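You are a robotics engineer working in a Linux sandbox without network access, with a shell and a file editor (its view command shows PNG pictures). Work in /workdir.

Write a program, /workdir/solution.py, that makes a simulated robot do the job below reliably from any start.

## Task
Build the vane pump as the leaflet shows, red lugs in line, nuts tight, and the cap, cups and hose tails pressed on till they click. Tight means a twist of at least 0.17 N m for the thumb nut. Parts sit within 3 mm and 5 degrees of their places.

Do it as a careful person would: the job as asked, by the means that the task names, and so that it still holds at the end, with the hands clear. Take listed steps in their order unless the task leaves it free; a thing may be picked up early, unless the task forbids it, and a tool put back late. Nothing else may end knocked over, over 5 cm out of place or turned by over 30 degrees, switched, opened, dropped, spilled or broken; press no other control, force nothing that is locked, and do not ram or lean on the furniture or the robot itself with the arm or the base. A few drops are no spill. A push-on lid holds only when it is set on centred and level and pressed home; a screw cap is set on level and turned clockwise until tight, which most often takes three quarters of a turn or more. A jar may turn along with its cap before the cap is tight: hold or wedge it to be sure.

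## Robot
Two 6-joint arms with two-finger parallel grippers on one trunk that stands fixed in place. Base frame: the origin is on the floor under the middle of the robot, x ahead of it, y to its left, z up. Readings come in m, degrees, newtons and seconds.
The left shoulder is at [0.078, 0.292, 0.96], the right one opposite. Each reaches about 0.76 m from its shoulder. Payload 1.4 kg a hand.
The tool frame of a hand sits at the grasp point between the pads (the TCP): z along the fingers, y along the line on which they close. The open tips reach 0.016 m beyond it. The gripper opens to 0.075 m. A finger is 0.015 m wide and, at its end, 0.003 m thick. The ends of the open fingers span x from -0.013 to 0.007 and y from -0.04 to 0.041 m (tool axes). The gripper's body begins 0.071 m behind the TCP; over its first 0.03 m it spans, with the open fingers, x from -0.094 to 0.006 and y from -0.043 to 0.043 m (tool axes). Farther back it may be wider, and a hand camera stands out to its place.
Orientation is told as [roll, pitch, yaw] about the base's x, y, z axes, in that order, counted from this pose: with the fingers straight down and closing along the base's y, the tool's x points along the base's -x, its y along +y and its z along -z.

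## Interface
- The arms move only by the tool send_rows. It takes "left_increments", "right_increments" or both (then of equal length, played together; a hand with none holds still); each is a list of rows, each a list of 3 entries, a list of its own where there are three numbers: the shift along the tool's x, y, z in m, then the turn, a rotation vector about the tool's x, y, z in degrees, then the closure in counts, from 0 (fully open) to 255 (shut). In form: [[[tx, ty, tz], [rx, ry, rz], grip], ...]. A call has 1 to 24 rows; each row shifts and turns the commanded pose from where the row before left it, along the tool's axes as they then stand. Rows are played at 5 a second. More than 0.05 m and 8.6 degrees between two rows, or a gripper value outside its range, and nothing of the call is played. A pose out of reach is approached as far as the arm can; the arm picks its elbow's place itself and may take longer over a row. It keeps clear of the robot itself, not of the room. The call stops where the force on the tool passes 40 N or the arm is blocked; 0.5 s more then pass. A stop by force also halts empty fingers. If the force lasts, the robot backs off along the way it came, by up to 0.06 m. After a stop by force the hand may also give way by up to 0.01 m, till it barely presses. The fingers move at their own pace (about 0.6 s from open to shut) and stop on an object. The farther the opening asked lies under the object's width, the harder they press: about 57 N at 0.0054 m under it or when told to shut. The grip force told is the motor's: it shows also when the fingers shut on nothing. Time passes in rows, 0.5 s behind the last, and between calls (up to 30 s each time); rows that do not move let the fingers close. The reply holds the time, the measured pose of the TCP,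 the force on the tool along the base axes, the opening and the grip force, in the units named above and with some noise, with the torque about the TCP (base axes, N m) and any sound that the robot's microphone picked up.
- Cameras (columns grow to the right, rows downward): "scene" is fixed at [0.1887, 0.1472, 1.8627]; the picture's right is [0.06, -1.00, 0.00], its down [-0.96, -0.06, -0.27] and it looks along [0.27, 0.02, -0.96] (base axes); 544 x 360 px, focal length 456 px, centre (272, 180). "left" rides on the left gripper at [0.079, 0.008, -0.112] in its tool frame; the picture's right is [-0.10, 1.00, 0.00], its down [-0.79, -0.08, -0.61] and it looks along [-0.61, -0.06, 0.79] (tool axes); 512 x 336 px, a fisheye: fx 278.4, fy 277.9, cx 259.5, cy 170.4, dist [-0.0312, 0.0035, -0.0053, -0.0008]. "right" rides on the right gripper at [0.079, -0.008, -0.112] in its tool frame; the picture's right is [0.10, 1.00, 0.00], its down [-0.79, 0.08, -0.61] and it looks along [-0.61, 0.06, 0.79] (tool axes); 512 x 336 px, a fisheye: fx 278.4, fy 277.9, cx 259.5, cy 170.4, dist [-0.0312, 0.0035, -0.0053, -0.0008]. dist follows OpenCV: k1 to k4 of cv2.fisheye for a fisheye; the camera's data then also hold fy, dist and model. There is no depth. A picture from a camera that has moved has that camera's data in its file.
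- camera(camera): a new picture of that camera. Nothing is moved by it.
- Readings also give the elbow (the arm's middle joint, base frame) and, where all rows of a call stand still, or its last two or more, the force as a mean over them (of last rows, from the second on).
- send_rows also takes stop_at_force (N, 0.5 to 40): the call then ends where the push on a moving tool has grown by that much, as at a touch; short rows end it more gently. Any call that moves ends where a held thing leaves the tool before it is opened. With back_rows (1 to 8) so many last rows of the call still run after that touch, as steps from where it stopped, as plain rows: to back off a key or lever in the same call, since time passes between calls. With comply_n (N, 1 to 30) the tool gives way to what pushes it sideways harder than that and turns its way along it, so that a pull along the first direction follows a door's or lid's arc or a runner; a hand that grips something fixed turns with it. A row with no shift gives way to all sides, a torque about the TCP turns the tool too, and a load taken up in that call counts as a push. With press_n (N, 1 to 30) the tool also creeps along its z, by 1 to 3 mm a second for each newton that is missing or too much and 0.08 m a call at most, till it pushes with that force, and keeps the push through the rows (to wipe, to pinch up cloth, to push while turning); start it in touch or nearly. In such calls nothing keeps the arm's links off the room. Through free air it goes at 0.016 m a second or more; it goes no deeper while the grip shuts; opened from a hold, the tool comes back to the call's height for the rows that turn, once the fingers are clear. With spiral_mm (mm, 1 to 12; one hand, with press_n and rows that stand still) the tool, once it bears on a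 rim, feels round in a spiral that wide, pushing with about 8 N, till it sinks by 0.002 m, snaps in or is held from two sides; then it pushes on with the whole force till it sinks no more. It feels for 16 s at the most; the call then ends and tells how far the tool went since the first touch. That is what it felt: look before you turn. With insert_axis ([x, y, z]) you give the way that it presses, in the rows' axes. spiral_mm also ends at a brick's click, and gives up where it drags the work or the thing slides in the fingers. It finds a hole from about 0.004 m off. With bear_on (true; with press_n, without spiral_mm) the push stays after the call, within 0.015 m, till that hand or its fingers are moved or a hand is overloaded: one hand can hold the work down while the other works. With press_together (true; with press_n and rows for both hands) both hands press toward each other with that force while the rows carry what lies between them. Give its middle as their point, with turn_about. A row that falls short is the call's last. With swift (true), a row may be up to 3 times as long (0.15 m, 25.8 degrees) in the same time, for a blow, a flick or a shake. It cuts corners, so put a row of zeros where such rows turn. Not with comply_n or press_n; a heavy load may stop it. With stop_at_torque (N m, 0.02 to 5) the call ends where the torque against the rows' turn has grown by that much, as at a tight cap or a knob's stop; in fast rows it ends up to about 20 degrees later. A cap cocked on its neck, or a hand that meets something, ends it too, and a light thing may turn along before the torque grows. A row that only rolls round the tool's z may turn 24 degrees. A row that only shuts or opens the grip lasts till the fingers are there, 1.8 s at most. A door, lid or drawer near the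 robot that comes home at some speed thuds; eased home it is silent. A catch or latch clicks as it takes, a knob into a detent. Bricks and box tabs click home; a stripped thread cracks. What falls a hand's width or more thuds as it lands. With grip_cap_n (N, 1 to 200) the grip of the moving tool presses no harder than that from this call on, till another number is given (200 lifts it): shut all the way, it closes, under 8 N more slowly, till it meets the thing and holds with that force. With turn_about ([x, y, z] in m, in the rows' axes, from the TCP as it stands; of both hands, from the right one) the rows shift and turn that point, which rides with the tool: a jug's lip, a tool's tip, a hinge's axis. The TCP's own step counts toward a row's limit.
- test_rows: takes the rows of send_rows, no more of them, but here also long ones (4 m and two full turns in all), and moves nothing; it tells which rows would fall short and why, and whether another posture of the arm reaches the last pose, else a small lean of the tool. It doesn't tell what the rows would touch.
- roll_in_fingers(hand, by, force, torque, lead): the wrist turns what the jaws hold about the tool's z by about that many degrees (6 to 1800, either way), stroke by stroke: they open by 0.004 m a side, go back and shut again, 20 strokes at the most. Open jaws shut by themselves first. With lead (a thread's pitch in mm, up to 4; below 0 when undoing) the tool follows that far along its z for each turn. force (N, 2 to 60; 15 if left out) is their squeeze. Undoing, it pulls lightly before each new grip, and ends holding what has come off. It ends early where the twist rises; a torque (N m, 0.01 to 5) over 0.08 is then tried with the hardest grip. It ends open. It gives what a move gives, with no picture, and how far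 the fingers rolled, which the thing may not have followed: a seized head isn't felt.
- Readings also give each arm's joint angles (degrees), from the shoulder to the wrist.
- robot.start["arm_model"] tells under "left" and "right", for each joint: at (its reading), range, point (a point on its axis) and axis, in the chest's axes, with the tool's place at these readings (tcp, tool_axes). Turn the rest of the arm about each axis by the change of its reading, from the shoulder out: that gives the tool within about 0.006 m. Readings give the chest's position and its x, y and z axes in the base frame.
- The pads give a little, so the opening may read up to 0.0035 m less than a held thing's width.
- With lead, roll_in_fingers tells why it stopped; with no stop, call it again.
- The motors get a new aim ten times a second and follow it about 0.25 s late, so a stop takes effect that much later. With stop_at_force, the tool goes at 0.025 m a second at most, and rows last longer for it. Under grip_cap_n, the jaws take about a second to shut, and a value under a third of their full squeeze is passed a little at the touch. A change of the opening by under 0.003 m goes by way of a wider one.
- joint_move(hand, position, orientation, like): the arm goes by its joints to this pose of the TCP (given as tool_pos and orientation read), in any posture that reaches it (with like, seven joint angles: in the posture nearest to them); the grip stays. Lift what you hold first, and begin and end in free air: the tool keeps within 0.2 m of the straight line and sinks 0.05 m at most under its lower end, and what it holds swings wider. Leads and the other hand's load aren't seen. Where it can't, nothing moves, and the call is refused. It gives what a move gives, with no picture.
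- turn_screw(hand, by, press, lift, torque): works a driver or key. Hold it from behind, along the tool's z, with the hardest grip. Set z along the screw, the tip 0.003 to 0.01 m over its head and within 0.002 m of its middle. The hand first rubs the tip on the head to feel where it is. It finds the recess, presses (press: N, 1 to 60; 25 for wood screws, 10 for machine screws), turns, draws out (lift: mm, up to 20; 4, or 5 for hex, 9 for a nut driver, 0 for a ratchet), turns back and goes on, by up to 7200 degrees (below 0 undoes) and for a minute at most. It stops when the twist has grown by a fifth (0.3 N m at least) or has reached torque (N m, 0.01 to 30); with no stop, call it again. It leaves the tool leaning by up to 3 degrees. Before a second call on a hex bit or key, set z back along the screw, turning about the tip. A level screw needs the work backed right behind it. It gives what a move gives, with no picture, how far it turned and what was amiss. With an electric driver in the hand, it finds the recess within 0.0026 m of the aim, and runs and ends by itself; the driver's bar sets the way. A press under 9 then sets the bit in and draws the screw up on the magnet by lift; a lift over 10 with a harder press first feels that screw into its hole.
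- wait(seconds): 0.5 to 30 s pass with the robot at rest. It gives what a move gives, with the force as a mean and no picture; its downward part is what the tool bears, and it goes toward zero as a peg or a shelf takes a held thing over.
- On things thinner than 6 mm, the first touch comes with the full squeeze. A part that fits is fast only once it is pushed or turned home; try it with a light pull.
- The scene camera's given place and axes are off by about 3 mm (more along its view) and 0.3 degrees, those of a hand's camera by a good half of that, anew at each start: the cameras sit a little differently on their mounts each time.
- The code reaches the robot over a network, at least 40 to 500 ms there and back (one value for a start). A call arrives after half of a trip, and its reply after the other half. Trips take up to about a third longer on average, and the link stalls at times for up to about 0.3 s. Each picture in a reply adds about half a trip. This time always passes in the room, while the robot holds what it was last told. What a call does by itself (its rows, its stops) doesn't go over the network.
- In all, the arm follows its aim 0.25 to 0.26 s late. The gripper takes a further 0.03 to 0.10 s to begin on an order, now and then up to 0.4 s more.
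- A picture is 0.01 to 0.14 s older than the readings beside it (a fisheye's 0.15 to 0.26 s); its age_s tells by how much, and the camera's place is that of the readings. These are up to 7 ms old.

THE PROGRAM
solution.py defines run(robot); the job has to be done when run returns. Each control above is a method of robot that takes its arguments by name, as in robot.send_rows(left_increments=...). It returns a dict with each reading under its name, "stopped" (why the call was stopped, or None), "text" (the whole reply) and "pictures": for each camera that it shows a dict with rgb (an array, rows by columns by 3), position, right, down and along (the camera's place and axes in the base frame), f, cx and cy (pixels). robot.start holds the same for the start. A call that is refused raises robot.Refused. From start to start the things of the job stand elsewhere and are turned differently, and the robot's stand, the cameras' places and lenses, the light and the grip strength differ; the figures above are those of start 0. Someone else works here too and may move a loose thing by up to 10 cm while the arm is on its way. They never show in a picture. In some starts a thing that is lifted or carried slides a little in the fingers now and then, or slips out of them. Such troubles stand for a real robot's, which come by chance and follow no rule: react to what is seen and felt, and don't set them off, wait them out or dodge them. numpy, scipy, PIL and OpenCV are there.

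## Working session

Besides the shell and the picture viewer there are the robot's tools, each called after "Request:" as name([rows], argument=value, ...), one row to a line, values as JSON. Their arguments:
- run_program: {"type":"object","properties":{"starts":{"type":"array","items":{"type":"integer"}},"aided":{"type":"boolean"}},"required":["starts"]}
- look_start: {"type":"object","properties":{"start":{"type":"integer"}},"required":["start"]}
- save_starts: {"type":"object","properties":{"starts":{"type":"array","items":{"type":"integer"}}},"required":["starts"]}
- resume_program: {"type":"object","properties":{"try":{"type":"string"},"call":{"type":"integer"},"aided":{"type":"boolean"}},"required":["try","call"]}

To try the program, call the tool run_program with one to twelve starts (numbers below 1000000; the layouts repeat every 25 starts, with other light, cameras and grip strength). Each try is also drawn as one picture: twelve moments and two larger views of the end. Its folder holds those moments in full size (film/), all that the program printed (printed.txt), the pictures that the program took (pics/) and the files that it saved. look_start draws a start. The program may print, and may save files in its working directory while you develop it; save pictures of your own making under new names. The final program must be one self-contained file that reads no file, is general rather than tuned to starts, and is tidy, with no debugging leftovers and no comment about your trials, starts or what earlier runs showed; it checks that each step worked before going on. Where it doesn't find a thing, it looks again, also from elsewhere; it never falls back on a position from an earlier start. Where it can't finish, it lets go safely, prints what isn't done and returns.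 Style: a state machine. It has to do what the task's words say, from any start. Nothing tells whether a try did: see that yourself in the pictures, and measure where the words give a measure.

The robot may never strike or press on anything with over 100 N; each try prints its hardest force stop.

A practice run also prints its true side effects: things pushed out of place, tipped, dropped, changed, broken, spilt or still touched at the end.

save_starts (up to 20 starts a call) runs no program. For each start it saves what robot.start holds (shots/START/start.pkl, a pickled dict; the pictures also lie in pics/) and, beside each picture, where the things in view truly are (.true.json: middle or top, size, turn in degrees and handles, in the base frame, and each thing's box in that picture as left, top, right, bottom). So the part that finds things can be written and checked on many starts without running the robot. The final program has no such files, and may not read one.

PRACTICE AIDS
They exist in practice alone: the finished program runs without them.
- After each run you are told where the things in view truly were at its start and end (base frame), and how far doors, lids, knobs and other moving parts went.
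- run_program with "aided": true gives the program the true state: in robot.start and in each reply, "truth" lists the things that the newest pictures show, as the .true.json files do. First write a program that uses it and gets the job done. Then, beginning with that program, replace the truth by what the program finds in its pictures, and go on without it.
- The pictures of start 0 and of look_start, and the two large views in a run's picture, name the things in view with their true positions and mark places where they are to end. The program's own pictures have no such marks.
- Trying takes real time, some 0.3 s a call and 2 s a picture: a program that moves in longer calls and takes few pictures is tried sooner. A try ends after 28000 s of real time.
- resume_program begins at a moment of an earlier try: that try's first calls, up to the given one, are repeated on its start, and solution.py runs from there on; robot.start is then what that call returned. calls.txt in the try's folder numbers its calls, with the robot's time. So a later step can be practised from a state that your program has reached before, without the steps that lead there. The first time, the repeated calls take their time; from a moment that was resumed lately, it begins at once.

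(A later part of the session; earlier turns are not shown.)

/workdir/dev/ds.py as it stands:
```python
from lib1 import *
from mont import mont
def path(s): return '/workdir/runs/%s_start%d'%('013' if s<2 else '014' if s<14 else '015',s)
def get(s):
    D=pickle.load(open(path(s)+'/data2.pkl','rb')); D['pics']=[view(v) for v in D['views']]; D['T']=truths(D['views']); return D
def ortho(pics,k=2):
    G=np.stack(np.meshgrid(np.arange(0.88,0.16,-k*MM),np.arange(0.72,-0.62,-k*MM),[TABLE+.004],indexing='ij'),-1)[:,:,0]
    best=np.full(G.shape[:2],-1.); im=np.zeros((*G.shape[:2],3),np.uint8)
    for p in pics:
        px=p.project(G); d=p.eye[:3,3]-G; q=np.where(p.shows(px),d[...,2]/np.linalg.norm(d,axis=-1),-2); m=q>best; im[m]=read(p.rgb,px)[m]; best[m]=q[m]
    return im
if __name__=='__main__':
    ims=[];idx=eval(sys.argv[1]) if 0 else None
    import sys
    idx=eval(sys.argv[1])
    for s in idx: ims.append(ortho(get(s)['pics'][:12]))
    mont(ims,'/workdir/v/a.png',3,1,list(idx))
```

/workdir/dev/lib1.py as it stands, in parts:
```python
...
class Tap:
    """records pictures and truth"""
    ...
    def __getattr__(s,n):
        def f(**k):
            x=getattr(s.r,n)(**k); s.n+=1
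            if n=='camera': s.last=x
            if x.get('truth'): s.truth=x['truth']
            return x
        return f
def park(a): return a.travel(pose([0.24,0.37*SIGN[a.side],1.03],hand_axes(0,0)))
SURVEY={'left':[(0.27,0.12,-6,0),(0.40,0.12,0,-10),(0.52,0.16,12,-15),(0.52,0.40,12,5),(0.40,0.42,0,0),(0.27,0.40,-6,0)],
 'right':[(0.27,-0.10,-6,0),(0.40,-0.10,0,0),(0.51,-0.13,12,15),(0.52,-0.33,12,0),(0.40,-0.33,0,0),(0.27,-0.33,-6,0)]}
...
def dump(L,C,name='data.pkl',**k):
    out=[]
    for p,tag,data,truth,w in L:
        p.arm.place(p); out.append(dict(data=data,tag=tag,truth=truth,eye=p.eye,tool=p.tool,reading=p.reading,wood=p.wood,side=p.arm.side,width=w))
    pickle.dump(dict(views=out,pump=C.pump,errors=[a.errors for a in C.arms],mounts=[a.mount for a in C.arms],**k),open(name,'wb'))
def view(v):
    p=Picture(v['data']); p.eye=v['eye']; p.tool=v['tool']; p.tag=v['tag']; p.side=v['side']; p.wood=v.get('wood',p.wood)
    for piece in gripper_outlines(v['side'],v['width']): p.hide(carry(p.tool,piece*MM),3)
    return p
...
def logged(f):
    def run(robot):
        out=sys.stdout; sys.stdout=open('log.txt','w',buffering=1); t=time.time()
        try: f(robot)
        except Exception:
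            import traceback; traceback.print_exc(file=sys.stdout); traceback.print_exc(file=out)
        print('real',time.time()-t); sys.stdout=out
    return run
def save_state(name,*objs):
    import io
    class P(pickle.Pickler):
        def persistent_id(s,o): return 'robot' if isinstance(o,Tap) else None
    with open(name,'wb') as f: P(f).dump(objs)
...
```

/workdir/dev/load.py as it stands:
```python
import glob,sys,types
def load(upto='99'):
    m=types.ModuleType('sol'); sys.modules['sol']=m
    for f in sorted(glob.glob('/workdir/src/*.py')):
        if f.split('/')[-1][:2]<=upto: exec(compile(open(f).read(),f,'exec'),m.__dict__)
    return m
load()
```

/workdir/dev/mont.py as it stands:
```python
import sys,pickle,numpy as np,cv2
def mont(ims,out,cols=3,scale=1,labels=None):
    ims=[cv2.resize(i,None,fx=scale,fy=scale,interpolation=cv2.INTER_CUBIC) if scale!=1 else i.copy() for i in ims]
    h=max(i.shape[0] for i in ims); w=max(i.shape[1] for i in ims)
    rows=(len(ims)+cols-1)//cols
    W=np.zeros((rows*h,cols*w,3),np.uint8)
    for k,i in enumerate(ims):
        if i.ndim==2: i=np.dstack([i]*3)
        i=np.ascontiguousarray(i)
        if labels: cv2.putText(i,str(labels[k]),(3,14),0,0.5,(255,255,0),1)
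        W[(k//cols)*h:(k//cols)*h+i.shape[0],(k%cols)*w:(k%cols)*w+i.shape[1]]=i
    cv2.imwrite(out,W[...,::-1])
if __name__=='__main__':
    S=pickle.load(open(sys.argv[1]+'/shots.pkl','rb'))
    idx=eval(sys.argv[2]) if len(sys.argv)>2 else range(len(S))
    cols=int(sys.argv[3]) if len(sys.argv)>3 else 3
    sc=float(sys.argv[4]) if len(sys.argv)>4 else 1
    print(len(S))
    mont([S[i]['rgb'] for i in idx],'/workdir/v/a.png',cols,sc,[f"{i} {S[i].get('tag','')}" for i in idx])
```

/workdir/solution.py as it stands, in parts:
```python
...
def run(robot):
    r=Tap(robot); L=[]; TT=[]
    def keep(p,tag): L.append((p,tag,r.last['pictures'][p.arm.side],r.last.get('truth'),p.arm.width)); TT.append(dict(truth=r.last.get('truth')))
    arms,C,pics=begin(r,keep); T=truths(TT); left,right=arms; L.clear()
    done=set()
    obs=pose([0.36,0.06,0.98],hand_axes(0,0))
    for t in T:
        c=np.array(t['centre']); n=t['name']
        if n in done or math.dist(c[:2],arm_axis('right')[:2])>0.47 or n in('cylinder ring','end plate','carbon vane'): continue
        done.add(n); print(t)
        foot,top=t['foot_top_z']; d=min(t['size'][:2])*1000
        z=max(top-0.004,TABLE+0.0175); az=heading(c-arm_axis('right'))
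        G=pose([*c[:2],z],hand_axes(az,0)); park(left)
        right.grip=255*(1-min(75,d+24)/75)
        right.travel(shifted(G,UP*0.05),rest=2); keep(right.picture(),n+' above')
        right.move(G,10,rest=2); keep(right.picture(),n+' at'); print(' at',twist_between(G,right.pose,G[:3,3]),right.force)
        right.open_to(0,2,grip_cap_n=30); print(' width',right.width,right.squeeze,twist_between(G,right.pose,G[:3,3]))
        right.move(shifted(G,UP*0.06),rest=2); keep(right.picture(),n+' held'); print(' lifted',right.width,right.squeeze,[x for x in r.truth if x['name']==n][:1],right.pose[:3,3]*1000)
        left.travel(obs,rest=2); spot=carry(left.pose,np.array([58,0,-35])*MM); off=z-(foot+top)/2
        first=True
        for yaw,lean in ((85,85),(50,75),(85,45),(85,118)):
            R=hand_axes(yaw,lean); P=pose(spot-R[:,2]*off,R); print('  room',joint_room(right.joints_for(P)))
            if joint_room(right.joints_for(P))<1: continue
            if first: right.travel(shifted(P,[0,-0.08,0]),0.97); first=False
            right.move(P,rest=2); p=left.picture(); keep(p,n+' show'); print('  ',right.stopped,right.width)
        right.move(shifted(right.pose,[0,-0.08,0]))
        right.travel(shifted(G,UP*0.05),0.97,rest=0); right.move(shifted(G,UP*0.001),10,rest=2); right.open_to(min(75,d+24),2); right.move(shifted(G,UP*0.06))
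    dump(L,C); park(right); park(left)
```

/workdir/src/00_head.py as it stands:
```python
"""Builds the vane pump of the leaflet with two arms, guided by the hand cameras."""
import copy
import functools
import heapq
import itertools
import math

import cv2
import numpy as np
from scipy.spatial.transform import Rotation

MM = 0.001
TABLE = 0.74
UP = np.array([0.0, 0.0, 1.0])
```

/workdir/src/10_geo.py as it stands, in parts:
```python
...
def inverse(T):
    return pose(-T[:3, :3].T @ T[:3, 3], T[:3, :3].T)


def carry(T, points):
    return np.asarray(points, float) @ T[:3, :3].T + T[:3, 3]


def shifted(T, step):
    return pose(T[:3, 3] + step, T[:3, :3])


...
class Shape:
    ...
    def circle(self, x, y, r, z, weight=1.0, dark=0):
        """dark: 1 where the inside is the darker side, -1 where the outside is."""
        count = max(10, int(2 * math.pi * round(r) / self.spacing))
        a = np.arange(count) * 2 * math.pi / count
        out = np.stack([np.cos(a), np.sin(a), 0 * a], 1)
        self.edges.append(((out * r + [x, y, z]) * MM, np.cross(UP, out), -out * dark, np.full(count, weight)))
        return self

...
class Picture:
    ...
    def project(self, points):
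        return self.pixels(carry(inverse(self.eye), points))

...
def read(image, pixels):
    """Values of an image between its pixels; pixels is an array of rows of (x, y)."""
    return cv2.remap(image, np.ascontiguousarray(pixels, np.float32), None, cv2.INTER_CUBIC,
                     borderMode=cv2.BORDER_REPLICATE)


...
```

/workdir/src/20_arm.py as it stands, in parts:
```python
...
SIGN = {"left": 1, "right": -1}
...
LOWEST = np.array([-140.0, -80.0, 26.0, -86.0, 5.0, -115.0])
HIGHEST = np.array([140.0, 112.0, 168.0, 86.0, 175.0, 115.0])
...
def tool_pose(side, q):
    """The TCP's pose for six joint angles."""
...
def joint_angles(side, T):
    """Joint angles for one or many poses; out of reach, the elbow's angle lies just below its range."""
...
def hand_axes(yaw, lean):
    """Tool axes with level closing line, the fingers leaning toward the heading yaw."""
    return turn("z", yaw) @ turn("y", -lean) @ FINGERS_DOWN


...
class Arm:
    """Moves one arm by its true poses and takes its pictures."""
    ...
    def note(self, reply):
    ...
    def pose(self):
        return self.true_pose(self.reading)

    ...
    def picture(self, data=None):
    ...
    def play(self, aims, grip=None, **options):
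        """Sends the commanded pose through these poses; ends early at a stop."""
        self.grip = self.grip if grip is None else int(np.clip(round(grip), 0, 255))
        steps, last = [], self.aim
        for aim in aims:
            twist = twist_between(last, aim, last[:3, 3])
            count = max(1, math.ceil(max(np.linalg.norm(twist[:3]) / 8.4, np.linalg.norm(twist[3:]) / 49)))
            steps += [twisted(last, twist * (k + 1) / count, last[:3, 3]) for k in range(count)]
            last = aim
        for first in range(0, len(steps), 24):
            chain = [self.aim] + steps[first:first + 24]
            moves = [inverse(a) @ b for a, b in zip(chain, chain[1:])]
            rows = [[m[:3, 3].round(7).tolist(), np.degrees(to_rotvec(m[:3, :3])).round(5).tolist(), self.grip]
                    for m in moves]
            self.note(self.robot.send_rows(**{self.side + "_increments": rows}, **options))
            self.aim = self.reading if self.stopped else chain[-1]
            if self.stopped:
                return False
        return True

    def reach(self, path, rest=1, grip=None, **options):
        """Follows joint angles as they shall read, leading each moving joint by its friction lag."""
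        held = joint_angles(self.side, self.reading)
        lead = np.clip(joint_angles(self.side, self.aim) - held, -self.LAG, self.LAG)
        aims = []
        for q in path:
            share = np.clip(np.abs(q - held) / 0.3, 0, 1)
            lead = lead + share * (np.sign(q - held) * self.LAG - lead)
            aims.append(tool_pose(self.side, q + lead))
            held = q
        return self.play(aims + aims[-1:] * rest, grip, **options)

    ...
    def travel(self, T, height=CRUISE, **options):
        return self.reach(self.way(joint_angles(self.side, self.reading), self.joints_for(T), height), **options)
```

```bash
cd /workdir/runs; cat 016_start21/log.txt | cut -c1-260; cat 016_start9/log.txt | cut -c1-260 | grep -v "^  room\|^   None\|cal "
```

```text
  cal left 0.72 659 [-0.12  0.19 -0.19 -1.67 -1.33  1.29]
  cal left 0.80 903 [-0.04  0.32  0.23  0.67  0.03  0.88]
  cal left 0.78 991 [-0.18  0.07  0.06  0.7  -0.48  0.3 ]
  cal right 0.83 956 [-0.17  0.03 -0.03 -0.57  0.74  1.2 ]
  cal right 0.79 924 [-0.04  0.38 -0.16  0.2   0.13  0.04]
  cal right 0.79 695 [-0.1   0.4  -0.1  -0.06  0.44  0.29]
pump [457.39  50.44   0.83] 
 [[-0.44 -0.53 -0.29 -1.04  0.74  0.29  0.53  0.9   1.09  0.09  0.02 -0.01  0.23  0.04 -0.01]
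 [ 0.94 -0.76 -0.41 -2.88 -0.07 -1.71  0.66  0.84  1.06 -0.06 -0.04 -0.02  0.05  0.03 -0.02]]
{'name': 'slotted rotor', 'centre': [0.302, -0.022, 0.755], 'size': [0.057, 0.057, 0.03], 'yaw': -81.0, 'tilt': 0, 'foot_top_z': [0.74, 0.77]}
 at [  4.8   -3.64  13.88  91.87 -74.51 159.38] [4.57 2.3  0.68]
 width 0.0 28.4 [  4.69  -3.8   13.57  91.76 -74.41 159.8 ]
 lifted 0.0 28.5 [{'name': 'slotted rotor', 'centre': [0.302, -0.022, 0.755], 'size': [0.057, 0.057, 0.03], 'yaw': -81.0, 'tilt': 0, 'foot_top_z': [0.74, 0.77]}] [ 435.83 -127.98 1004.78]
  room 48.82631497311085
   None 0.0
  room 53.94827038056519
   None 0.0
  room 35.29401307607675
   None 0.0
  room -18.652977599647997
{'name': 'ball bearing', 'centre': [0.25, -0.294, 0.744], 'size': [0.03, 0.03, 0.009], 'yaw': 21.0, 'tilt': 0, 'foot_top_z': [0.74, 0.749]}
 at [  0.79  -3.5   33.96 151.26  55.86 112.38] [0.68 0.54 1.18]
 width 0.0 5.9 [  0.76  -3.41  33.65 150.1   54.71 109.67]
 lifted 0.0 6.2 [{'name': 'ball bearing', 'centre': [0.25, -0.294, 0.744], 'size': [0.03, 0.03, 0.009], 'yaw': 21.0, 'tilt': 0, 'foot_top_z': [0.74, 0.749]}] [ 473.83 -142.19  978.2 ]
  room 52.37985224756345
   None 0.0
  room 67.49325206715338
   None 0.0
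  room 5.672187692032988
   None 0.0
  room -9.677324863661838
{'name': 'felt filter', 'centre': [0.251, -0.128, 0.753], 'size': [0.022, 0.022, 0.026], 'yaw': 59.0, 'tilt': 0, 'foot_top_z': [0.74, 0.766]}
 at [  5.27  -1.78  12.01 140.25   2.86 112.4 ] [3.43 1.23 0.05]
 width 0.0 20.9 [  5.    -1.93  11.89 139.34   2.68 111.23]
 lifted 0.0 20.8 [{'name': 'felt filter', 'centre': [0.251, -0.128, 0.753], 'size': [0.022, 0.022, 0.026], 'yaw': 59.0, 'tilt': 0, 'foot_top_z': [0.74, 0.766]}] [ 469.95 -115.19  963.78]
  room 54.05752539062745
   None 0.0
  room 64.95781511690528
   None 0.0
  room -3.065280399044209
  room -3.8286104524509312
{'name': 'thumb nut', 'centre': [0.262, -0.209, 0.752], 'size': [0.022, 0.022, 0.024], 'yaw': 109.0, 'tilt': 0, 'foot_top_z': [0.74, 0.764]}
 at [  7.53  -1.57  24.49 139.89  60.13 109.49] [ 3.56  1.69 -0.04]
 width 0.0 25.2 [  7.12  -1.89  24.07 139.06  57.27 109.27]
 lifted 0.0 24.7 [{'name': 'thumb nut', 'centre': [0.262, -0.209, 0.752], 'size': [0.022, 0.022, 0.024], 'yaw': 109.0, 'tilt': 0, 'foot_top_z': [0.74, 0.764]}] [463.13 -99.22 959.43]
  room 55.276722663165145
   None 0.0
  room 55.93834979437307
   None 0.0
  room -3.0703534955276304
  room 0.9716649542257585
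{'name': 'red hose tail', 'centre': [0.481, -0.206, 0.761], 'size': [0.02, 0.02, 0.043], 'yaw': 29.0, 'tilt': 0, 'foot_top_z': [0.74, 0.783]}
 at [ 14.52  -5.85  47.4  -33.15 130.   176.37] [-5.8  -2.39 -1.63]
 width 0.0 0.1 [ 14.37  -6.24  46.88 -29.36 130.63 172.01]
 lifted 0.0 0.2 [] [429.76 -73.46 986.68]
  room 49.8305269843397
   None 0.0
  room 38.70884390155338
   None 0.0
  room -3.0757078993197027
  room 8.151500279218055
   None 0.0
{'name': 'bearing cap', 'centre': [0.298, 0.094, 0.757], 'size': [0.045, 0.045, 0.035], 'yaw': -43.0, 'tilt': 0, 'foot_top_z': [0.74, 0.775]}
 at [ 19.99  -1.37  21.16 -23.86 -34.25 208.94] [-2.25 -3.62 -1.91]
 width 0.0 31.8 [ 20.24  -1.83  20.94 -22.53 -31.64 210.04]
 lifted 0.0 32.0 [] [ 278.97   -9.55 1097.8 ]
  room 33.971210305573926
   None 0.0
  room 17.940842158008337
   None 0.0
  room -3.0820082100838206
  room 16.045605748020208
   None 0.0
real 241.69208526611328
pump [438.88  53.55   1.03] 
 [[-0.43 -0.19 -0.24  3.57  1.94 -2.    0.53  1.17  1.23  0.1  -0.04  0.04  0.08 -0.09  0.  ]
 [ 1.62 -0.52 -0.3   0.6   0.56 -1.05  0.77  1.    1.18 -0.03 -0.07 -0.    0.08 -0.   -0.1 ]]
{'name': 'dowel pin', 'centre': [0.277, -0.307, 0.754], 'size': [0.008, 0.008, 0.028], 'yaw': -72.0, 'tilt': 0, 'foot_top_z': [0.74, 0.768]}
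 at [-0.04  0.6   0.02 -3.58  1.42 -1.64] [0.32 0.35 1.32]
 width 6.8999999999999995 33.4 [-0.24  0.71  0.22 -4.92  0.58 -3.12]
 lifted 6.8999999999999995 33.7 [{'name': 'dowel pin', 'centre': [0.285, -0.31, 0.819], 'size': [0.008, 0.008, 0.028], 'yaw': -73.0, 'tilt': 1, 'foot_top_z': [0.805, 0.833]}] [ 279.06 -306.66  825.66]
{'name': 'ball bearing', 'centre': [0.291, 0.03, 0.744], 'size': [0.03, 0.03, 0.009], 'yaw': -56.0, 'tilt': 0, 'foot_top_z': [0.74, 0.749]}
 at [ 0.52 -0.24 -0.24 -0.52  2.18  7.15] [-2.24 -2.92  5.11]
 width 0.0 34.1 [ 0.44 -0.18 -0.24 -0.17  3.78  7.22]
 lifted 0.0 33.6 [{'name': 'ball bearing', 'centre': [0.296, 0.026, 0.744], 'size': [0.03, 0.03, 0.009], 'yaw': -56.0, 'tilt': 0, 'foot_top_z': [0.74, 0.749]}] [292.65  33.21 819.94]
{'name': 'felt filter', 'centre': [0.249, -0.074, 0.753], 'size': [0.022, 0.022, 0.026], 'yaw': 69.0, 'tilt': 0, 'foot_top_z': [0.74, 0.766]}
 at [-37.25  17.48  -1.5  -73.57  17.07  68.39] [2.7 1.  0.3]
 width 0.0 7.5 [-37.37  18.9   -2.3  -81.87  17.45  68.48]
 lifted 0.0 7.1 [{'name': 'felt filter', 'centre': [0.249, -0.074, 0.753], 'size': [0.022, 0.022, 0.026], 'yaw': 69.0, 'tilt': 0, 'foot_top_z': [0.74, 0.766]}] [167.13 -56.55 830.48]
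   stopped in row 11 (right hand): the force on the tool passed its limit at 52 N (the readings are from after the stop); the commanded pose is now the measured one 0.0
{'name': 'thumb nut', 'centre': [0.349, 0.064, 0.752], 'size': [0.022, 0.022, 0.024], 'yaw': -39.0, 'tilt': 0, 'foot_top_z': [0.74, 0.764]}
 at [ 2.06 -2.33  0.2   3.68  8.36 38.81] [-6.53 -4.86 12.6 ]
 width 0.0 21.2 [ 1.85 -0.85  0.33  1.6   7.17 -1.24]
 lifted 0.0 21.5 [{'name': 'thumb nut', 'centre': [0.344, 0.058, 0.752], 'size': [0.022, 0.022, 0.024], 'yaw': -43.0, 'tilt': 0, 'foot_top_z': [0.74, 0.764]}] [350.92  68.4  819.2 ]
{'name': 'bearing cap', 'centre': [0.261, -0.184, 0.757], 'size': [0.045, 0.045, 0.035], 'yaw': -168.0, 'tilt': 0, 'foot_top_z': [0.74, 0.775]}
 at [ 0.98 -1.11  0.08  1.32  6.02 -9.98] [-0.06  0.6   1.1 ]
 width 44.2 25.9 [  0.97  -0.88   0.28   0.09   4.91 -11.36]
 lifted 44.2 25.6 [] [ 263.77 -178.74  824.75]
{'name': 'filter cup', 'centre': [0.491, -0.135, 0.76], 'size': [0.035, 0.035, 0.041], 'yaw': -15.0, 'tilt': 0, 'foot_top_z': [0.74, 0.781]}
 at [ 1.2  -0.63  0.13 -1.07  4.88 -5.21] [-4.62 -1.41  0.82]
 width 34.3 25.9 [ 1.3  -0.9   0.13  0.69  5.62 -5.67]
 lifted 34.3 25.8 [] [ 490.8  -130.13  832.03]
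real 316.8120412826538
```

```bash
cd /workdir/runs; ls 016_start21; sed -n 40,60p 016_start21/calls.txt | cut -c1-330; echo; grep -v "camera" 016_start9/calls.txt | sed -n 22,75p | cut -c1-250
```

```text
calls.txt
data.pkl
film
film.png
log.txt
pics
printed.txt
solution.py
40 71.4 s send_rows
41 71.6 s camera
42 74.3 s send_rows
43 75.4 s send_rows
44 76.9 s send_rows
45 77.0 s camera
46 78.0 s send_rows
47 80.9 s send_rows
48 81.1 s camera
49 84.6 s send_rows
50 85.9 s send_rows
51 86.1 s camera
52 88.3 s send_rows
53 89.2 s send_rows
54 90.0 s send_rows
55 90.9 s send_rows
56 91.8 s send_rows
57 91.9 s camera
58 92.9 s send_rows
59 94.0 s send_rows
60 94.1 s camera

38 72.3 s send_rows
40 76.4 s send_rows
42 80.8 s send_rows
43 81.9 s send_rows
44 84.9 s send_rows
46 87.5 s send_rows
48 90.1 s send_rows
49 92.0 s send_rows
51 95.4 s send_rows
52 101.1 s send_rows
53 102.0 s send_rows
54 104.0 s send_rows
56 106.8 s send_rows
58 109.8 s send_rows
60 112.1 s send_rows
61 116.9 s send_rows
62 119.1 s send_rows
63 120.5 s send_rows
64 122.2 s send_rows
65 125.2 s send_rows
66 130.0 s send_rows
68 132.5 s send_rows
70 136.1 s send_rows
71 137.9 s send_rows
73 140.4 s send_rows
74 141.4 s send_rows
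75 142.8 s send_rows
76 144.8 s send_rows
78 146.2 s send_rows
79 148.5 s send_rows
81 150.9 s send_rows
82 152.0 s send_rows
84 153.4 s send_rows
85 154.6 s send_rows
86 155.6 s send_rows
87 157.1 s send_rows
88 158.1 s send_rows
89 159.6 s send_rows
90 160.6 s send_rows
92 162.0 s send_rows
94 165.2 s send_rows
95 166.1 s send_rows
97 167.4 s send_rows
98 168.4 s send_rows
99 170.2 s send_rows
100 171.4 s send_rows
101 174.3 s send_rows
103 176.9 s send_rows
104 177.9 s send_rows
106 179.4 s send_rows
107 182.4 s send_rows
109 184.6 s send_rows
110 188.9 s send_rows
111 191.1 s send_rows
```

```bash
cd /workdir/dev; python3 - <<'E'
s=open('lib1.py').read()
s=s.replace("            if n=='camera': s.last=x\n","""            if n=='camera': s.last=x
            if not hasattr(Tap,'f'): Tap.f=open('trace.txt','w',buffering=1)
            Tap.f.write('%d %s %s\\n%s\\n'%(s.n,n,{a:(len(b) if 'incr' in a else b) for a,b in k.items()},'' if n=='camera' else x['text']))
""")
open('lib1.py','w').write(s)
s=open('../solution.py').read()
s=s.replace("    done=set()","    done=set(); save_state('state.pkl',arms,C,T); print('saved at',r.n)").replace("        left.travel(obs,rest=2)","        if len(done)>=3: break\n        left.travel(obs,rest=2)")
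open('../solution.py','w').write(s)
E
```

```text
(no output)
```

Request:
run_program(starts=[21,9], aided=true)

```text
start 21: the program ran to its end; ended at 151 s after 105 calls; force stops 0; side effects: none; picture: runs/017_start21/film.png
truly, at the start (base frame, m): slotted rotor middle [0.302, -0.022, 0.755], turned -81.0 degrees; cylinder ring middle [0.504, 0.246, 0.755], turned 70.0 degrees; end plate middle [0.471, 0.421, 0.75], turned 111.0 degrees; carbon vane middle [0.306, 0.421, 0.763], turned -2.0 degrees; carbon vane middle [0.305, 0.389, 0.763], turned -2.0 degrees; carbon vane middle [0.303, 0.357, 0.763], turned -2.0 degrees; carbon vane middle [0.302, 0.325, 0.763], turned -2.0 degrees; ball bearing middle [0.25, -0.294, 0.744], turned 21.0 degrees; felt filter middle [0.251, -0.128, 0.753], turned 59.0 degrees; felt filter middle [0.309, -0.38, 0.753], turned -70.0 degrees; thumb nut middle [0.262, -0.209, 0.752], turned 109.0 degrees; thumb nut middle [0.596, -0.365, 0.752], turned 136.0 degrees; thumb nut middle [0.611, -0.287, 0.752], turned -83.0 degrees; blue hose tail middle [0.594, 0.037, 0.761], turned 133.0 degrees; red hose tail middle [0.481, -0.206, 0.761], turned 29.0 degrees; bearing cap middle [0.298, 0.094, 0.757], turned -43.0 degrees
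truly, at the end (base frame, m): slotted rotor middle [0.302, -0.022, 0.755], turned -81.0 degrees; cylinder ring middle [0.504, 0.246, 0.755], turned 70.0 degrees; end plate middle [0.471, 0.421, 0.75], turned 111.0 degrees; carbon vane middle [0.306, 0.421, 0.763], turned -2.0 degrees; carbon vane middle [0.305, 0.389, 0.763], turned -2.0 degrees; carbon vane middle [0.303, 0.357, 0.763], turned -2.0 degrees; carbon vane middle [0.302, 0.325, 0.763], turned -2.0 degrees; dowel pin middle [0.62, -0.138, 0.754], turned -70.0 degrees; dowel pin middle [0.615, -0.071, 0.754], turned -143.0 degrees; ball bearing middle [0.25, -0.294, 0.744], turned 21.0 degrees; felt filter middle [0.251, -0.128, 0.753], turned 59.0 degrees; felt filter middle [0.309, -0.38, 0.753], turned -70.0 degrees; thumb nut middle [0.262, -0.209, 0.752], turned 109.0 degrees; thumb nut middle [0.596, -0.365, 0.752], turned 136.0 degrees; thumb nut middle [0.611, -0.287, 0.752], turned -83.0 degrees; blue hose tail middle [0.594, 0.037, 0.761], turned 133.0 degrees

start 9: the program ran to its end; ended at 169 s after 98 calls; force stops 0; side effects: none; picture: runs/017_start9/film.png
truly, at the start (base frame, m): slotted rotor middle [0.282, 0.24, 0.755], turned 1.0 degrees; cylinder ring middle [0.609, 0.381, 0.755], turned -126.0 degrees; end plate middle [0.251, 0.387, 0.75], turned 167.0 degrees; carbon vane middle [0.496, 0.424, 0.763], turned -9.0 degrees; carbon vane middle [0.49, 0.392, 0.763], turned -9.0 degrees; carbon vane middle [0.485, 0.36, 0.763], turned -9.0 degrees; carbon vane middle [0.48, 0.329, 0.763], turned -9.0 degrees; dowel pin middle [0.277, -0.307, 0.754], turned -72.0 degrees; dowel pin middle [0.482, -0.25, 0.754], turned 40.0 degrees; ball bearing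 middle [0.291, 0.03, 0.744], turned -56.0 degrees; felt filter middle [0.249, -0.074, 0.753], turned 69.0 degrees; felt filter middle [0.562, -0.128, 0.753], turned -25.0 degrees; thumb nut middle [0.349, 0.064, 0.752], turned -39.0 degrees; thumb nut middle [0.612, -0.138, 0.752], turned 75.0 degrees; thumb nut middle [0.593, -0.229, 0.752], turned 145.0 degrees; blue hose tail middle [0.599, -0.337, 0.761], turned -89.0 degrees
truly, at the end (base frame, m): slotted rotor middle [0.282, 0.24, 0.755], turned 1.0 degrees; cylinder ring middle [0.609, 0.381, 0.755], turned -126.0 degrees; end plate middle [0.251, 0.387, 0.75], turned 167.0 degrees; carbon vane middle [0.496, 0.424, 0.763], turned -9.0 degrees; carbon vane middle [0.49, 0.392, 0.763], turned -9.0 degrees; carbon vane middle [0.485, 0.36, 0.763], turned -9.0 degrees; carbon vane middle [0.48, 0.329, 0.763], turned -9.0 degrees; dowel pin middle [0.275, -0.309, 0.754], turned -74.0 degrees; dowel pin middle [0.482, -0.25, 0.754], turned 40.0 degrees; felt filter middle [0.249, -0.074, 0.753], turned 69.0 degrees; felt filter middle [0.562, -0.128, 0.753], turned -25.0 degrees; thumb nut middle [0.349, 0.064, 0.752], turned -39.0 degrees; thumb nut middle [0.612, -0.138, 0.752], turned 75.0 degrees; thumb nut middle [0.593, -0.229, 0.752], turned 145.0 degrees; blue hose tail middle [0.599, -0.337, 0.761], turned -89.0 degrees; red hose tail middle [0.6, -0.282, 0.761], turned -126.0 degrees
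```

```bash
cd /workdir/runs; grep -n -i "short\|stop\|clear\|reach\|note" 017_start21/trace.txt | cut -c1-420 | head -12; echo; grep -n -i "short\|stop\|clear\|reach\|note" 017_start9/trace.txt | cut -c1-420 | head; sed -n '/^44 /,/^46 /p' 017_start21/trace.txt | grep -v "^left" | cut -c1-200
```

```text
470:left hand out of reach, approached as far as the arm can: row 15 (row 15: joint 4 at its end (1 is at the shoulder); short by 0.012 m and 1.0 degrees)
575:right hand out of reach, approached as far as the arm can: row 11 (row 11: joint 4 at its end (1 is at the shoulder); short by 0.038 m and 7.0 degrees)
618:right hand out of reach, approached as far as the arm can: row 3 (row 3: joint 4 at its end (1 is at the shoulder); short by 0.011 m and 2.0 degrees)
642:right hand out of reach, approached as far as the arm can: row 1 (row 1: joint 4 at its end (1 is at the shoulder); short by 0.042 m and 1.0 degrees)
712:right hand out of reach, approached as far as the arm can: row 4 (row 4: joint 4 at its end (1 is at the shoulder); short by 0.038 m and 1.0 degrees)
728:left hand out of reach, approached as far as the arm can: row 8 (row 8: joint 4 at its end (1 is at the shoulder); short by 0.044 m and 1.0 degrees)
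758:right hand out of reach, approached as far as the arm can: row 1 (row 1: joint 4 at its end (1 is at the shoulder); short by 0.042 m and 2.0 degrees)
801:right hand out of reach, approached as far as the arm can: row 1 (row 1: joint 4 at its end (1 is at the shoulder); short by 0.015 m and 4.0 degrees)
848:right hand out of reach, approached as far as the arm can: row 1 (row 1: joint 4 at its end (1 is at the shoulder); short by 0.031 m and 8.0 degrees)
895:right hand out of reach, approached as far as the arm can: row 1 (row 1: joint 4 at its end (1 is at the shoulder); short by 0.022 m and 4.0 degrees)
919:right hand out of reach, approached as far as the arm can: row 1 (row 1: joint 4 at its end (1 is at the shoulder); short by 0.048 m and 6.0 degrees)
941:right hand out of reach, approached as far as the arm can: row 2 (row 2: joint 4 at its end (1 is at the shoulder); short by 0.012 m and 1.0 degrees)

1076:left hand out of reach, approached as far as the arm can: row 7 (row 7: the arm would meet the other arm; short by 0.023 m and 0.0 degrees)
1106:right hand out of reach, approached as far as the arm can: row 1 (row 1: the arm would meet the other arm; short by 0.031 m and 1.0 degrees)
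1149:right hand out of reach, approached as far as the arm can: row 6 (row 6: joint 4 at its end (1 is at the shoulder); short by 0.01 m and 5.0 degrees)
1173:right hand out of reach, approached as far as the arm can: row 1 (row 1: joint 4 at its end (1 is at the shoulder); short by 0.019 m and 8.0 degrees)
1220:right hand out of reach, approached as far as the arm can: row 6 (row 6: the arm would meet the robot's body; short by 0.011 m and 3.0 degrees)
1267:right hand out of reach, approached as far as the arm can: row 1 (row 1: the arm would meet the robot's body; short by 0.033 m and 8.0 degrees)
1289:right hand out of reach, approached as far as the arm can: row 2 (row 2: joint 4 at its end (1 is at the shoulder); short by 0.022 m and 0.0 degrees)
1311:right hand out of reach, approached as far as the arm can: row 1 (row 1: joint 4 at its end (1 is at the shoulder); short by 0.024 m and 7.0 degrees)
1356:right hand out of reach, approached as far as the arm can: row 1 (row 1: joint 4 at its end (1 is at the shoulder); short by 0.027 m and 7.0 degrees)
1370:left hand out of reach, approached as far as the arm can: row 4 (row 4: joint 4 at its end (1 is at the shoulder); short by 0.011 m and 0.0 degrees)
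44 send_rows {'right_increments': 18}
time: 77.3
right_tool_pos: [0.4122, -0.201, 1.0126]
right_orientation: [1.0, -4.1, 51.0]
right_wrist_force: [-4.8, -2.8, -2.3]
right_wrist_torque: [0.02, 0.02, 0.03]
right_gripper_width: 0.075
right_grasp_force: 0.1
right_joint angles: [18.0, 28.4, 0.0, 60.8, 87.9, 86.9, -32.9]
right_elbow: [0.1991, -0.2551, 1.1919]
right hand out of reach, approached as far as the arm can: row 3 (row 3: joint 4 at its end (1 is at the shoulder); short by 0.011 m and 2.0 degrees)
right joints allow a turn about the tool's z of: [10.0, -80.0]
chest position: [-0.0, 0.0, 0.9598]
chest axes: [[1.0, 0.0, 0.0], [0.0, 1.0, 0.0], [0.0, 0.0, 1.0]]
45 camera {'camera': 'right'}

46 send_rows {'right_increments': 24}
```

```bash
cd /workdir; python3 - <<'E'
p='src/20_arm.py'; s=open(p).read()
s=s.replace('''            self.aim = self.reading if self.stopped else chain[-1]
            if self.stopped:
                return False
        return True
''','''            self.aim = chain[-1]
            if self.stopped or "out of reach" in self.reply["text"]:
                self.let_aim_follow()
                return False
        return True

    def let_aim_follow(self):
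        """After a call that ended early, makes the commanded pose a known one again."""
        self.aim = self.reading
        if not self.stopped:
            with contextlib.suppress(self.robot.Refused):
                self.note(self.robot.joint_move(hand=self.side, position=self.reply[self.side + "_tool_pos"],
                                                orientation=self.reply[self.side + "_orientation"]))
''')
s=s.replace("aims.append(tool_pose(self.side, q + lead))","aims.append(tool_pose(self.side, np.clip(q + lead, LOWEST - 1, HIGHEST + 1)))")
open(p,'w').write(s)
p='src/00_head.py'; s=open(p).read(); s=s.replace('import copy\n','import contextlib\nimport copy\n'); open(p,'w').write(s)
s=open('dev/lib1.py').read()
s=s.replace("pose([0.24,0.37*SIGN[a.side],1.03],hand_axes(0,0))","pose([0.27,0.37*SIGN[a.side],1.0],hand_axes(10*SIGN[a.side],10))")
s+='''
_play=Arm.play
LAGS=[]
def _p(a,aims,grip=None,**o):
    q0=joint_angles(a.side,a.reading); a0=joint_angles(a.side,a.aim); ok=_play(a,aims,grip,**o)
    LAGS.append(dict(side=a.side,q0=q0,a0=a0,aims=joint_angles(a.side,np.array(aims)),q=joint_angles(a.side,a.reading),ok=ok,o=o,force=a.force,width=a.width)); return ok
Arm.play=_p
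'''
s=s.replace("        print('real',time.time()-t)","        pickle.dump(LAGS,open('lags.pkl','wb')); print('real',time.time()-t)")
open('dev/lib1.py','w').write(s)
s=open('solution.py').read()
s=s.replace("        if len(done)>=3: break\n        left.travel(obs,rest=2); spot=carry(left.pose,np.array([58,0,-35])*MM)","        right.travel(pose([0.3,-0.25,0.95],hand_axes(30,20))); left.travel(obs,rest=2); spot=carry(left.pose,np.array([58,0,-35])*MM)")
s=s.replace("right.travel(shifted(G,UP*0.05),0.97,rest=0);","park(left); right.travel(shifted(G,UP*0.05),0.97,rest=0);").replace("(85,45),(85,118)","(85,55),(85,112)").replace("obs=pose([0.36,0.06,0.98]","obs=pose([0.40,0.06,0.96]")
s=s.replace("p=left.picture(); keep(p,n+' show');","p=left.picture(); keep(p,n+' show'); X.append((len(L)-1,right.pose,inverse(G)@pose([*c[:2],foot])));").replace("    done=set();","    X=[]; done=set();").replace("dump(L,C)","dump(L,C,X=X)")
open('solution.py','w').write(s)
E
python3 - <<'E'
import pickle,glob
f=glob.glob('/workdir/shots/*/start.pkl')[0]; S=pickle.load(open(f,'rb'))
print([j['range'] for j in S['arm_model']['right']['joints']] if 'joints' in S['arm_model']['right'] else S['arm_model']['right'])
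E
```

```text
{'at': [24.06, 3.82, 0.0, 94.37, 81.66, 89.6, 24.01], 'range': [[-148.0, 173.0], [-88.0, 118.0], [0.0, 0.0], [2.0, 175.0], [-88.0, 88.0], [2.0, 178.0], [-118.0, 118.0]], 'point': [[0.06, -0.3, -0.0409], [0.0783, -0.2918, 0.0], [0.0783, -0.2918, 0.0], [0.0943, -0.2847, 0.2634], [0.3235, -0.1823, 0.2879], [0.3598, -0.1661, 0.2141], [0.3237, -0.182, 0.1786]], 'axis': [[0.0, 0.0, 1.0], [-0.4078, 0.9131, 0.0], [0.0, 0.0, 0.0], [-0.4078, 0.9131, 0.0], [-0.4078, 0.9131, 0.0], [-0.9131, -0.4078, -0.0028], [-0.0003, 0.0076, -1.0]], 'slides': [False, False, False, False, False, False, False], 'tcp': [0.2797, -0.181, 0.0477], 'tool_axes': [[-1.0, -0.0009, 0.0003], [-0.0009, 1.0, 0.0076], [-0.0003, 0.0076, -1.0]]}
```

Request:
run_program(starts=[21,9], aided=true)

```text
start 21: the program ran to its end; ended at 357 s after 183 calls; force stops 0; side effects: none; picture: runs/018_start21/film.png
truly, at the start (base frame, m): slotted rotor middle [0.302, -0.022, 0.755], turned -81.0 degrees; cylinder ring middle [0.504, 0.246, 0.755], turned 70.0 degrees; end plate middle [0.471, 0.421, 0.75], turned 111.0 degrees; carbon vane middle [0.306, 0.421, 0.763], turned -2.0 degrees; carbon vane middle [0.305, 0.389, 0.763], turned -2.0 degrees; carbon vane middle [0.303, 0.357, 0.763], turned -2.0 degrees; carbon vane middle [0.302, 0.325, 0.763], turned -2.0 degrees; ball bearing middle [0.25, -0.294, 0.744], turned 21.0 degrees; felt filter middle [0.251, -0.128, 0.753], turned 59.0 degrees; felt filter middle [0.309, -0.38, 0.753], turned -70.0 degrees; thumb nut middle [0.262, -0.209, 0.752], turned 109.0 degrees; thumb nut middle [0.596, -0.365, 0.752], turned 136.0 degrees; thumb nut middle [0.611, -0.287, 0.752], turned -83.0 degrees; blue hose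 tail middle [0.594, 0.037, 0.761], turned 133.0 degrees; red hose tail middle [0.481, -0.206, 0.761], turned 29.0 degrees; bearing cap middle [0.298, 0.094, 0.757], turned -43.0 degrees
truly, at the end (base frame, m): slotted rotor middle [0.298, -0.021, 0.755], turned -81.0 degrees; cylinder ring middle [0.504, 0.246, 0.755], turned 70.0 degrees; end plate middle [0.471, 0.421, 0.75], turned 111.0 degrees; carbon vane middle [0.306, 0.421, 0.763], turned -2.0 degrees; carbon vane middle [0.305, 0.389, 0.763], turned -2.0 degrees; carbon vane middle [0.303, 0.357, 0.763], turned -2.0 degrees; carbon vane middle [0.302, 0.325, 0.763], turned -2.0 degrees; dowel pin middle [0.62, -0.138, 0.754], turned -70.0 degrees; dowel pin middle [0.615, -0.071, 0.754], turned -143.0 degrees; ball bearing middle [0.256, -0.295, 0.744], turned 3.0 degrees; felt filter middle [0.248, -0.125, 0.753], turned 57.0 degrees; felt filter middle [0.309, -0.38, 0.753], turned -70.0 degrees; thumb nut middle [0.262, -0.208, 0.752], turned 108.0 degrees; thumb nut middle [0.596, -0.365, 0.752], turned 136.0 degrees; thumb nut middle [0.611, -0.287, 0.752], turned -83.0 degrees; blue hose tail middle [0.594, 0.037, 0.761], turned 133.0 degrees

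start 9: the program ran to its end; ended at 380 s after 183 calls; force stops 0; side effects: none; picture: runs/018_start9/film.png
truly, at the start (base frame, m): slotted rotor middle [0.282, 0.24, 0.755], turned 1.0 degrees; cylinder ring middle [0.609, 0.381, 0.755], turned -126.0 degrees; end plate middle [0.251, 0.387, 0.75], turned 167.0 degrees; carbon vane middle [0.496, 0.424, 0.763], turned -9.0 degrees; carbon vane middle [0.49, 0.392, 0.763], turned -9.0 degrees; carbon vane middle [0.485, 0.36, 0.763], turned -9.0 degrees; carbon vane middle [0.48, 0.329, 0.763], turned -9.0 degrees; dowel pin middle [0.277, -0.307, 0.754], turned -72.0 degrees; dowel pin middle [0.482, -0.25, 0.754], turned 40.0 degrees; ball bearing middle [0.291, 0.03, 0.744], turned -56.0 degrees; felt filter middle [0.249, -0.074, 0.753], turned 69.0 degrees; felt filter middle [0.562, -0.128, 0.753], turned -25.0 degrees; thumb nut middle [0.349, 0.064, 0.752], turned -39.0 degrees; thumb nut middle [0.612, -0.138, 0.752], turned 75.0 degrees; thumb nut middle [0.593, -0.229, 0.752], turned 145.0 degrees; blue hose tail middle [0.599, -0.337, 0.761], turned -89.0 degrees
truly, at the end (base frame, m): slotted rotor middle [0.282, 0.24, 0.755], turned 1.0 degrees; cylinder ring middle [0.609, 0.381, 0.755], turned -126.0 degrees; end plate middle [0.251, 0.387, 0.75], turned 167.0 degrees; carbon vane middle [0.496, 0.424, 0.763], turned -9.0 degrees; carbon vane middle [0.49, 0.392, 0.763], turned -9.0 degrees; carbon vane middle [0.485, 0.36, 0.763], turned -9.0 degrees; carbon vane middle [0.48, 0.329, 0.763], turned -9.0 degrees; dowel pin middle [0.279, -0.312, 0.754], turned -75.0 degrees; dowel pin middle [0.482, -0.25, 0.754], turned 40.0 degrees; ball bearing middle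 [0.286, 0.033, 0.744], turned -57.0 degrees; felt filter middle [0.257, -0.081, 0.753], turned 68.0 degrees; felt filter middle [0.562, -0.128, 0.753], turned -25.0 degrees; thumb nut middle [0.302, 0.092, 0.752], turned 163.0 degrees; thumb nut middle [0.612, -0.138, 0.752], turned 75.0 degrees; thumb nut middle [0.593, -0.229, 0.752], turned 145.0 degrees; blue hose tail middle [0.599, -0.337, 0.761], turned -89.0 degrees
```

```bash
cd /workdir/runs; for d in 018_start21 018_start9; do grep -c "out of reach" $d/trace.txt;  grep "out of reach" $d/trace.txt | cut -c1-170| head -5; cat $d/log.txt | cut -c1-230 | grep -v "^  room\|^   None\|cal "; done
```

```text
0
pump [457.62  50.8    0.76] 
 [[-0.53 -0.49 -0.16 -1.11  0.67  0.15  0.46  0.88  1.06  0.07 -0.04 -0.02 -0.04  0.04  0.03]
 [ 0.95 -0.69 -0.61 -2.77 -0.13 -1.63  0.73  0.83  1.07 -0.01 -0.05 -0.01  0.12  0.   -0.05]]
saved at 43
{'name': 'slotted rotor', 'centre': [0.302, -0.022, 0.755], 'size': [0.057, 0.057, 0.03], 'yaw': -81.0, 'tilt': 0, 'foot_top_z': [0.74, 0.77]}
 at [-0.38  0.1   0.02 -1.25 -3.27 -1.37] [-0.07  0.52  1.23]
 width 57.5 29.9 [-0.38  0.09  0.02 -0.3  -4.18 -1.57]
 lifted 57.5 29.7 [{'name': 'slotted rotor', 'centre': [0.301, -0.02, 0.805], 'size': [0.057, 0.057, 0.03], 'yaw': -81.0, 'tilt': 1, 'foot_top_z': [0.79, 0.82]}] [298.97 -24.84 815.9 ]
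{'name': 'ball bearing', 'centre': [0.25, -0.294, 0.744], 'size': [0.03, 0.03, 0.009], 'yaw': 21.0, 'tilt': 0, 'foot_top_z': [0.74, 0.749]}
 at [-0.07  0.97 -0.32 -4.86 -1.36  0.28] [ 0.14 -0.25  1.38]
 width 0.0 4.3 [ 0.03  1.07 -0.13 -7.21 -0.33 -1.36]
 lifted 0.0 3.9 [{'name': 'ball bearing', 'centre': [0.256, -0.295, 0.744], 'size': [0.03, 0.03, 0.009], 'yaw': 3.0, 'tilt': 0, 'foot_top_z': [0.74, 0.749]}] [ 252.01 -292.94  818.67]
{'name': 'felt filter', 'centre': [0.251, -0.128, 0.753], 'size': [0.022, 0.022, 0.026], 'yaw': 59.0, 'tilt': 0, 'foot_top_z': [0.74, 0.766]}
 at [-0.38  0.66 -0.02 -4.4  -2.13 -1.44] [ 0.32 -0.06  1.26]
 width 20.9 26.4 [-0.32  0.58  0.08 -4.28 -2.42 -1.92]
 lifted 20.9 26.2 [{'name': 'felt filter', 'centre': [0.252, -0.122, 0.816], 'size': [0.022, 0.022, 0.026], 'yaw': 57.0, 'tilt': 1, 'foot_top_z': [0.803, 0.829]}] [ 250.09 -128.5   823.05]
{'name': 'thumb nut', 'centre': [0.262, -0.209, 0.752], 'size': [0.022, 0.022, 0.024], 'yaw': 109.0, 'tilt': 0, 'foot_top_z': [0.74, 0.764]}
 at [-0.52  0.82 -0.17 -4.   -2.9  -1.06] [ 0.07 -0.29  1.3 ]
 width 20.2 29.3 [-0.38  0.76 -0.17 -5.56 -2.89 -2.35]
 lifted 20.2 29.4 [{'name': 'thumb nut', 'centre': [0.271, -0.203, 0.817], 'size': [0.022, 0.022, 0.024], 'yaw': 109.0, 'tilt': 2, 'foot_top_z': [0.805, 0.829]}] [ 264.65 -207.39  822.75]
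{'name': 'red hose tail', 'centre': [0.481, -0.206, 0.761], 'size': [0.02, 0.02, 0.043], 'yaw': 29.0, 'tilt': 0, 'foot_top_z': [0.74, 0.783]}
 at [-0.06  0.41 -0.1  -3.31 -1.52 -0.6 ] [-0.14  0.01  1.05]
 width 8.5 30.2 [-0.07  0.4   0.09 -3.89 -2.03 -1.29]
 lifted 8.5 30.1 [{'name': 'red hose tail', 'centre': [0.485, -0.208, 0.821], 'size': [0.02, 0.02, 0.043], 'yaw': 31.0, 'tilt': 5, 'foot_top_z': [0.799, 0.843]}] [ 479.91 -206.19  837.67]
{'name': 'bearing cap', 'centre': [0.298, 0.094, 0.757], 'size': [0.045, 0.045, 0.035], 'yaw': -43.0, 'tilt': 0, 'foot_top_z': [0.74, 0.775]}
 at [-0.62  0.65 -0.19 -1.47 -5.24 -1.4 ] [-2.19 -2.78  0.61]
 width 44.1 29.4 [-0.7   0.35 -0.28  0.14 -5.42 -3.48]
 lifted 43.9 29.4 [{'name': 'bearing cap', 'centre': [0.3, 0.096, 0.819], 'size': [0.045, 0.045, 0.035], 'yaw': -44.0, 'tilt': 1, 'foot_top_z': [0.801, 0.837]}] [297.68  90.27 829.13]
real 258.3734860420227
0
pump [438.7   53.85   1.  ] 
 [[-0.43 -0.24 -0.13  3.48  1.91 -2.05  0.53  1.19  1.25  0.07 -0.06  0.02  0.07 -0.02 -0.04]
 [ 1.63 -0.45 -0.32  0.64  0.54 -1.02  0.73  0.95  1.15 -0.02 -0.06 -0.01  0.1   0.02 -0.07]]
saved at 42
{'name': 'dowel pin', 'centre': [0.277, -0.307, 0.754], 'size': [0.008, 0.008, 0.028], 'yaw': -72.0, 'tilt': 0, 'foot_top_z': [0.74, 0.768]}
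 at [ 0.07  0.35 -0.1  -4.17  0.25 -1.94] [-0.08  0.19  1.18]
 width 6.8999999999999995 32.9 [-0.31  0.76 -0.2  -6.11 -0.01 -3.9 ]
 lifted 6.8999999999999995 33.5 [{'name': 'dowel pin', 'centre': [0.286, -0.312, 0.818], 'size': [0.008, 0.008, 0.028], 'yaw': -74.0, 'tilt': 1, 'foot_top_z': [0.804, 0.832]}] [ 278.55 -307.84  824.11]
{'name': 'ball bearing', 'centre': [0.291, 0.03, 0.744], 'size': [0.03, 0.03, 0.009], 'yaw': -56.0, 'tilt': 0, 'foot_top_z': [0.74, 0.749]}
 at [-0.21  0.33  0.24 -1.94 -0.6   7.04] [-1.57 -1.71  5.16]
 width 0.0 21.5 [ 0.07  0.37  0.14 -2.19  1.17  7.  ]
 lifted 0.0 21.1 [{'name': 'ball bearing', 'centre': [0.297, 0.026, 0.744], 'size': [0.03, 0.03, 0.009], 'yaw': -58.0, 'tilt': 0, 'foot_top_z': [0.74, 0.749]}] [290.44  30.7  817.24]
{'name': 'felt filter', 'centre': [0.249, -0.074, 0.753], 'size': [0.022, 0.022, 0.026], 'yaw': 69.0, 'tilt': 0, 'foot_top_z': [0.74, 0.766]}
 at [-0.39  0.4  -0.05 -2.73 -2.33 -2.02] [-0.58 -0.16  1.39]
 width 20.9 31.7 [-0.39  0.4   0.05 -2.72 -2.53 -2.02]
 lifted 20.9 32.0 [{'name': 'felt filter', 'centre': [0.261, -0.079, 0.814], 'size': [0.022, 0.022, 0.026], 'yaw': 68.0, 'tilt': 1, 'foot_top_z': [0.801, 0.827]}] [250.03 -74.92 821.16]
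{'name': 'thumb nut', 'centre': [0.349, 0.064, 0.752], 'size': [0.022, 0.022, 0.024], 'yaw': -39.0, 'tilt': 0, 'foot_top_z': [0.74, 0.764]}
 at [-0.28 -0.77 -0.4  -0.27 -0.37 35.03] [-2.1   0.23 14.31]
 width 0.0 15.9 [-0.18 -1.11 -0.41  2.67  0.06 12.89]
 lifted 0.0 15.8 [{'name': 'thumb nut', 'centre': [0.349, 0.064, 0.752], 'size': [0.022, 0.022, 0.024], 'yaw': -39.0, 'tilt': 0, 'foot_top_z': [0.74, 0.764]}] [349.76  63.76 818.39]
{'name': 'bearing cap', 'centre': [0.261, -0.184, 0.757], 'size': [0.045, 0.045, 0.035], 'yaw': -168.0, 'tilt': 0, 'foot_top_z': [0.74, 0.775]}
 at [-0.47  0.54 -0.14 -3.46 -0.38 -1.55] [-0.41  0.16  1.53]
 width 44.4 25.4 [-0.3   0.85 -0.14 -4.63 -1.   -2.55]
 lifted 44.4 25.8 [] [ 261.29 -184.03  832.39]
{'name': 'filter cup', 'centre': [0.491, -0.135, 0.76], 'size': [0.035, 0.035, 0.041], 'yaw': -15.0, 'tilt': 0, 'foot_top_z': [0.74, 0.781]}
 at [-0.05  0.53 -0.1  -1.65  0.56 -3.18] [0.5  0.24 1.  ]
 width 34.3 25.4 [-0.38  1.15 -0.   -3.91 -1.   -7.5 ]
 lifted 34.3 26.4 [] [ 490.45 -134.83  834.38]
real 271.4963719844818
```

```bash
cd /workdir/dev; cat > t5.py <<'E'
from ds import *
ims=[];lab=[]
for run in ('018_start9',):
    D=pickle.load(open(f'/workdir/runs/{run}/data.pkl','rb'))
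    for v in D['views']:
        if v['tag'].endswith(('above',' at')):
            p=view(v); im=p.rgb.copy()
            for t in v['truth']:
                u=p.project(np.array([*t['centre'][:2],t['foot_top_z'][1]])); cv2.circle(im,tuple(np.round(u).astype(int)),2,(0,255,0),-1)
            u=p.project(p.tool[:3,3]); cv2.circle(im,tuple(np.round(u).astype(int)),2,(255,0,255),-1)
            ims.append(im[:260,100:420]); lab.append(v['tag'])
mont(ims,'/workdir/v/a.png',4,1.2,lab)
E
python3 t5.py && echo ok
```

```text
ok
```

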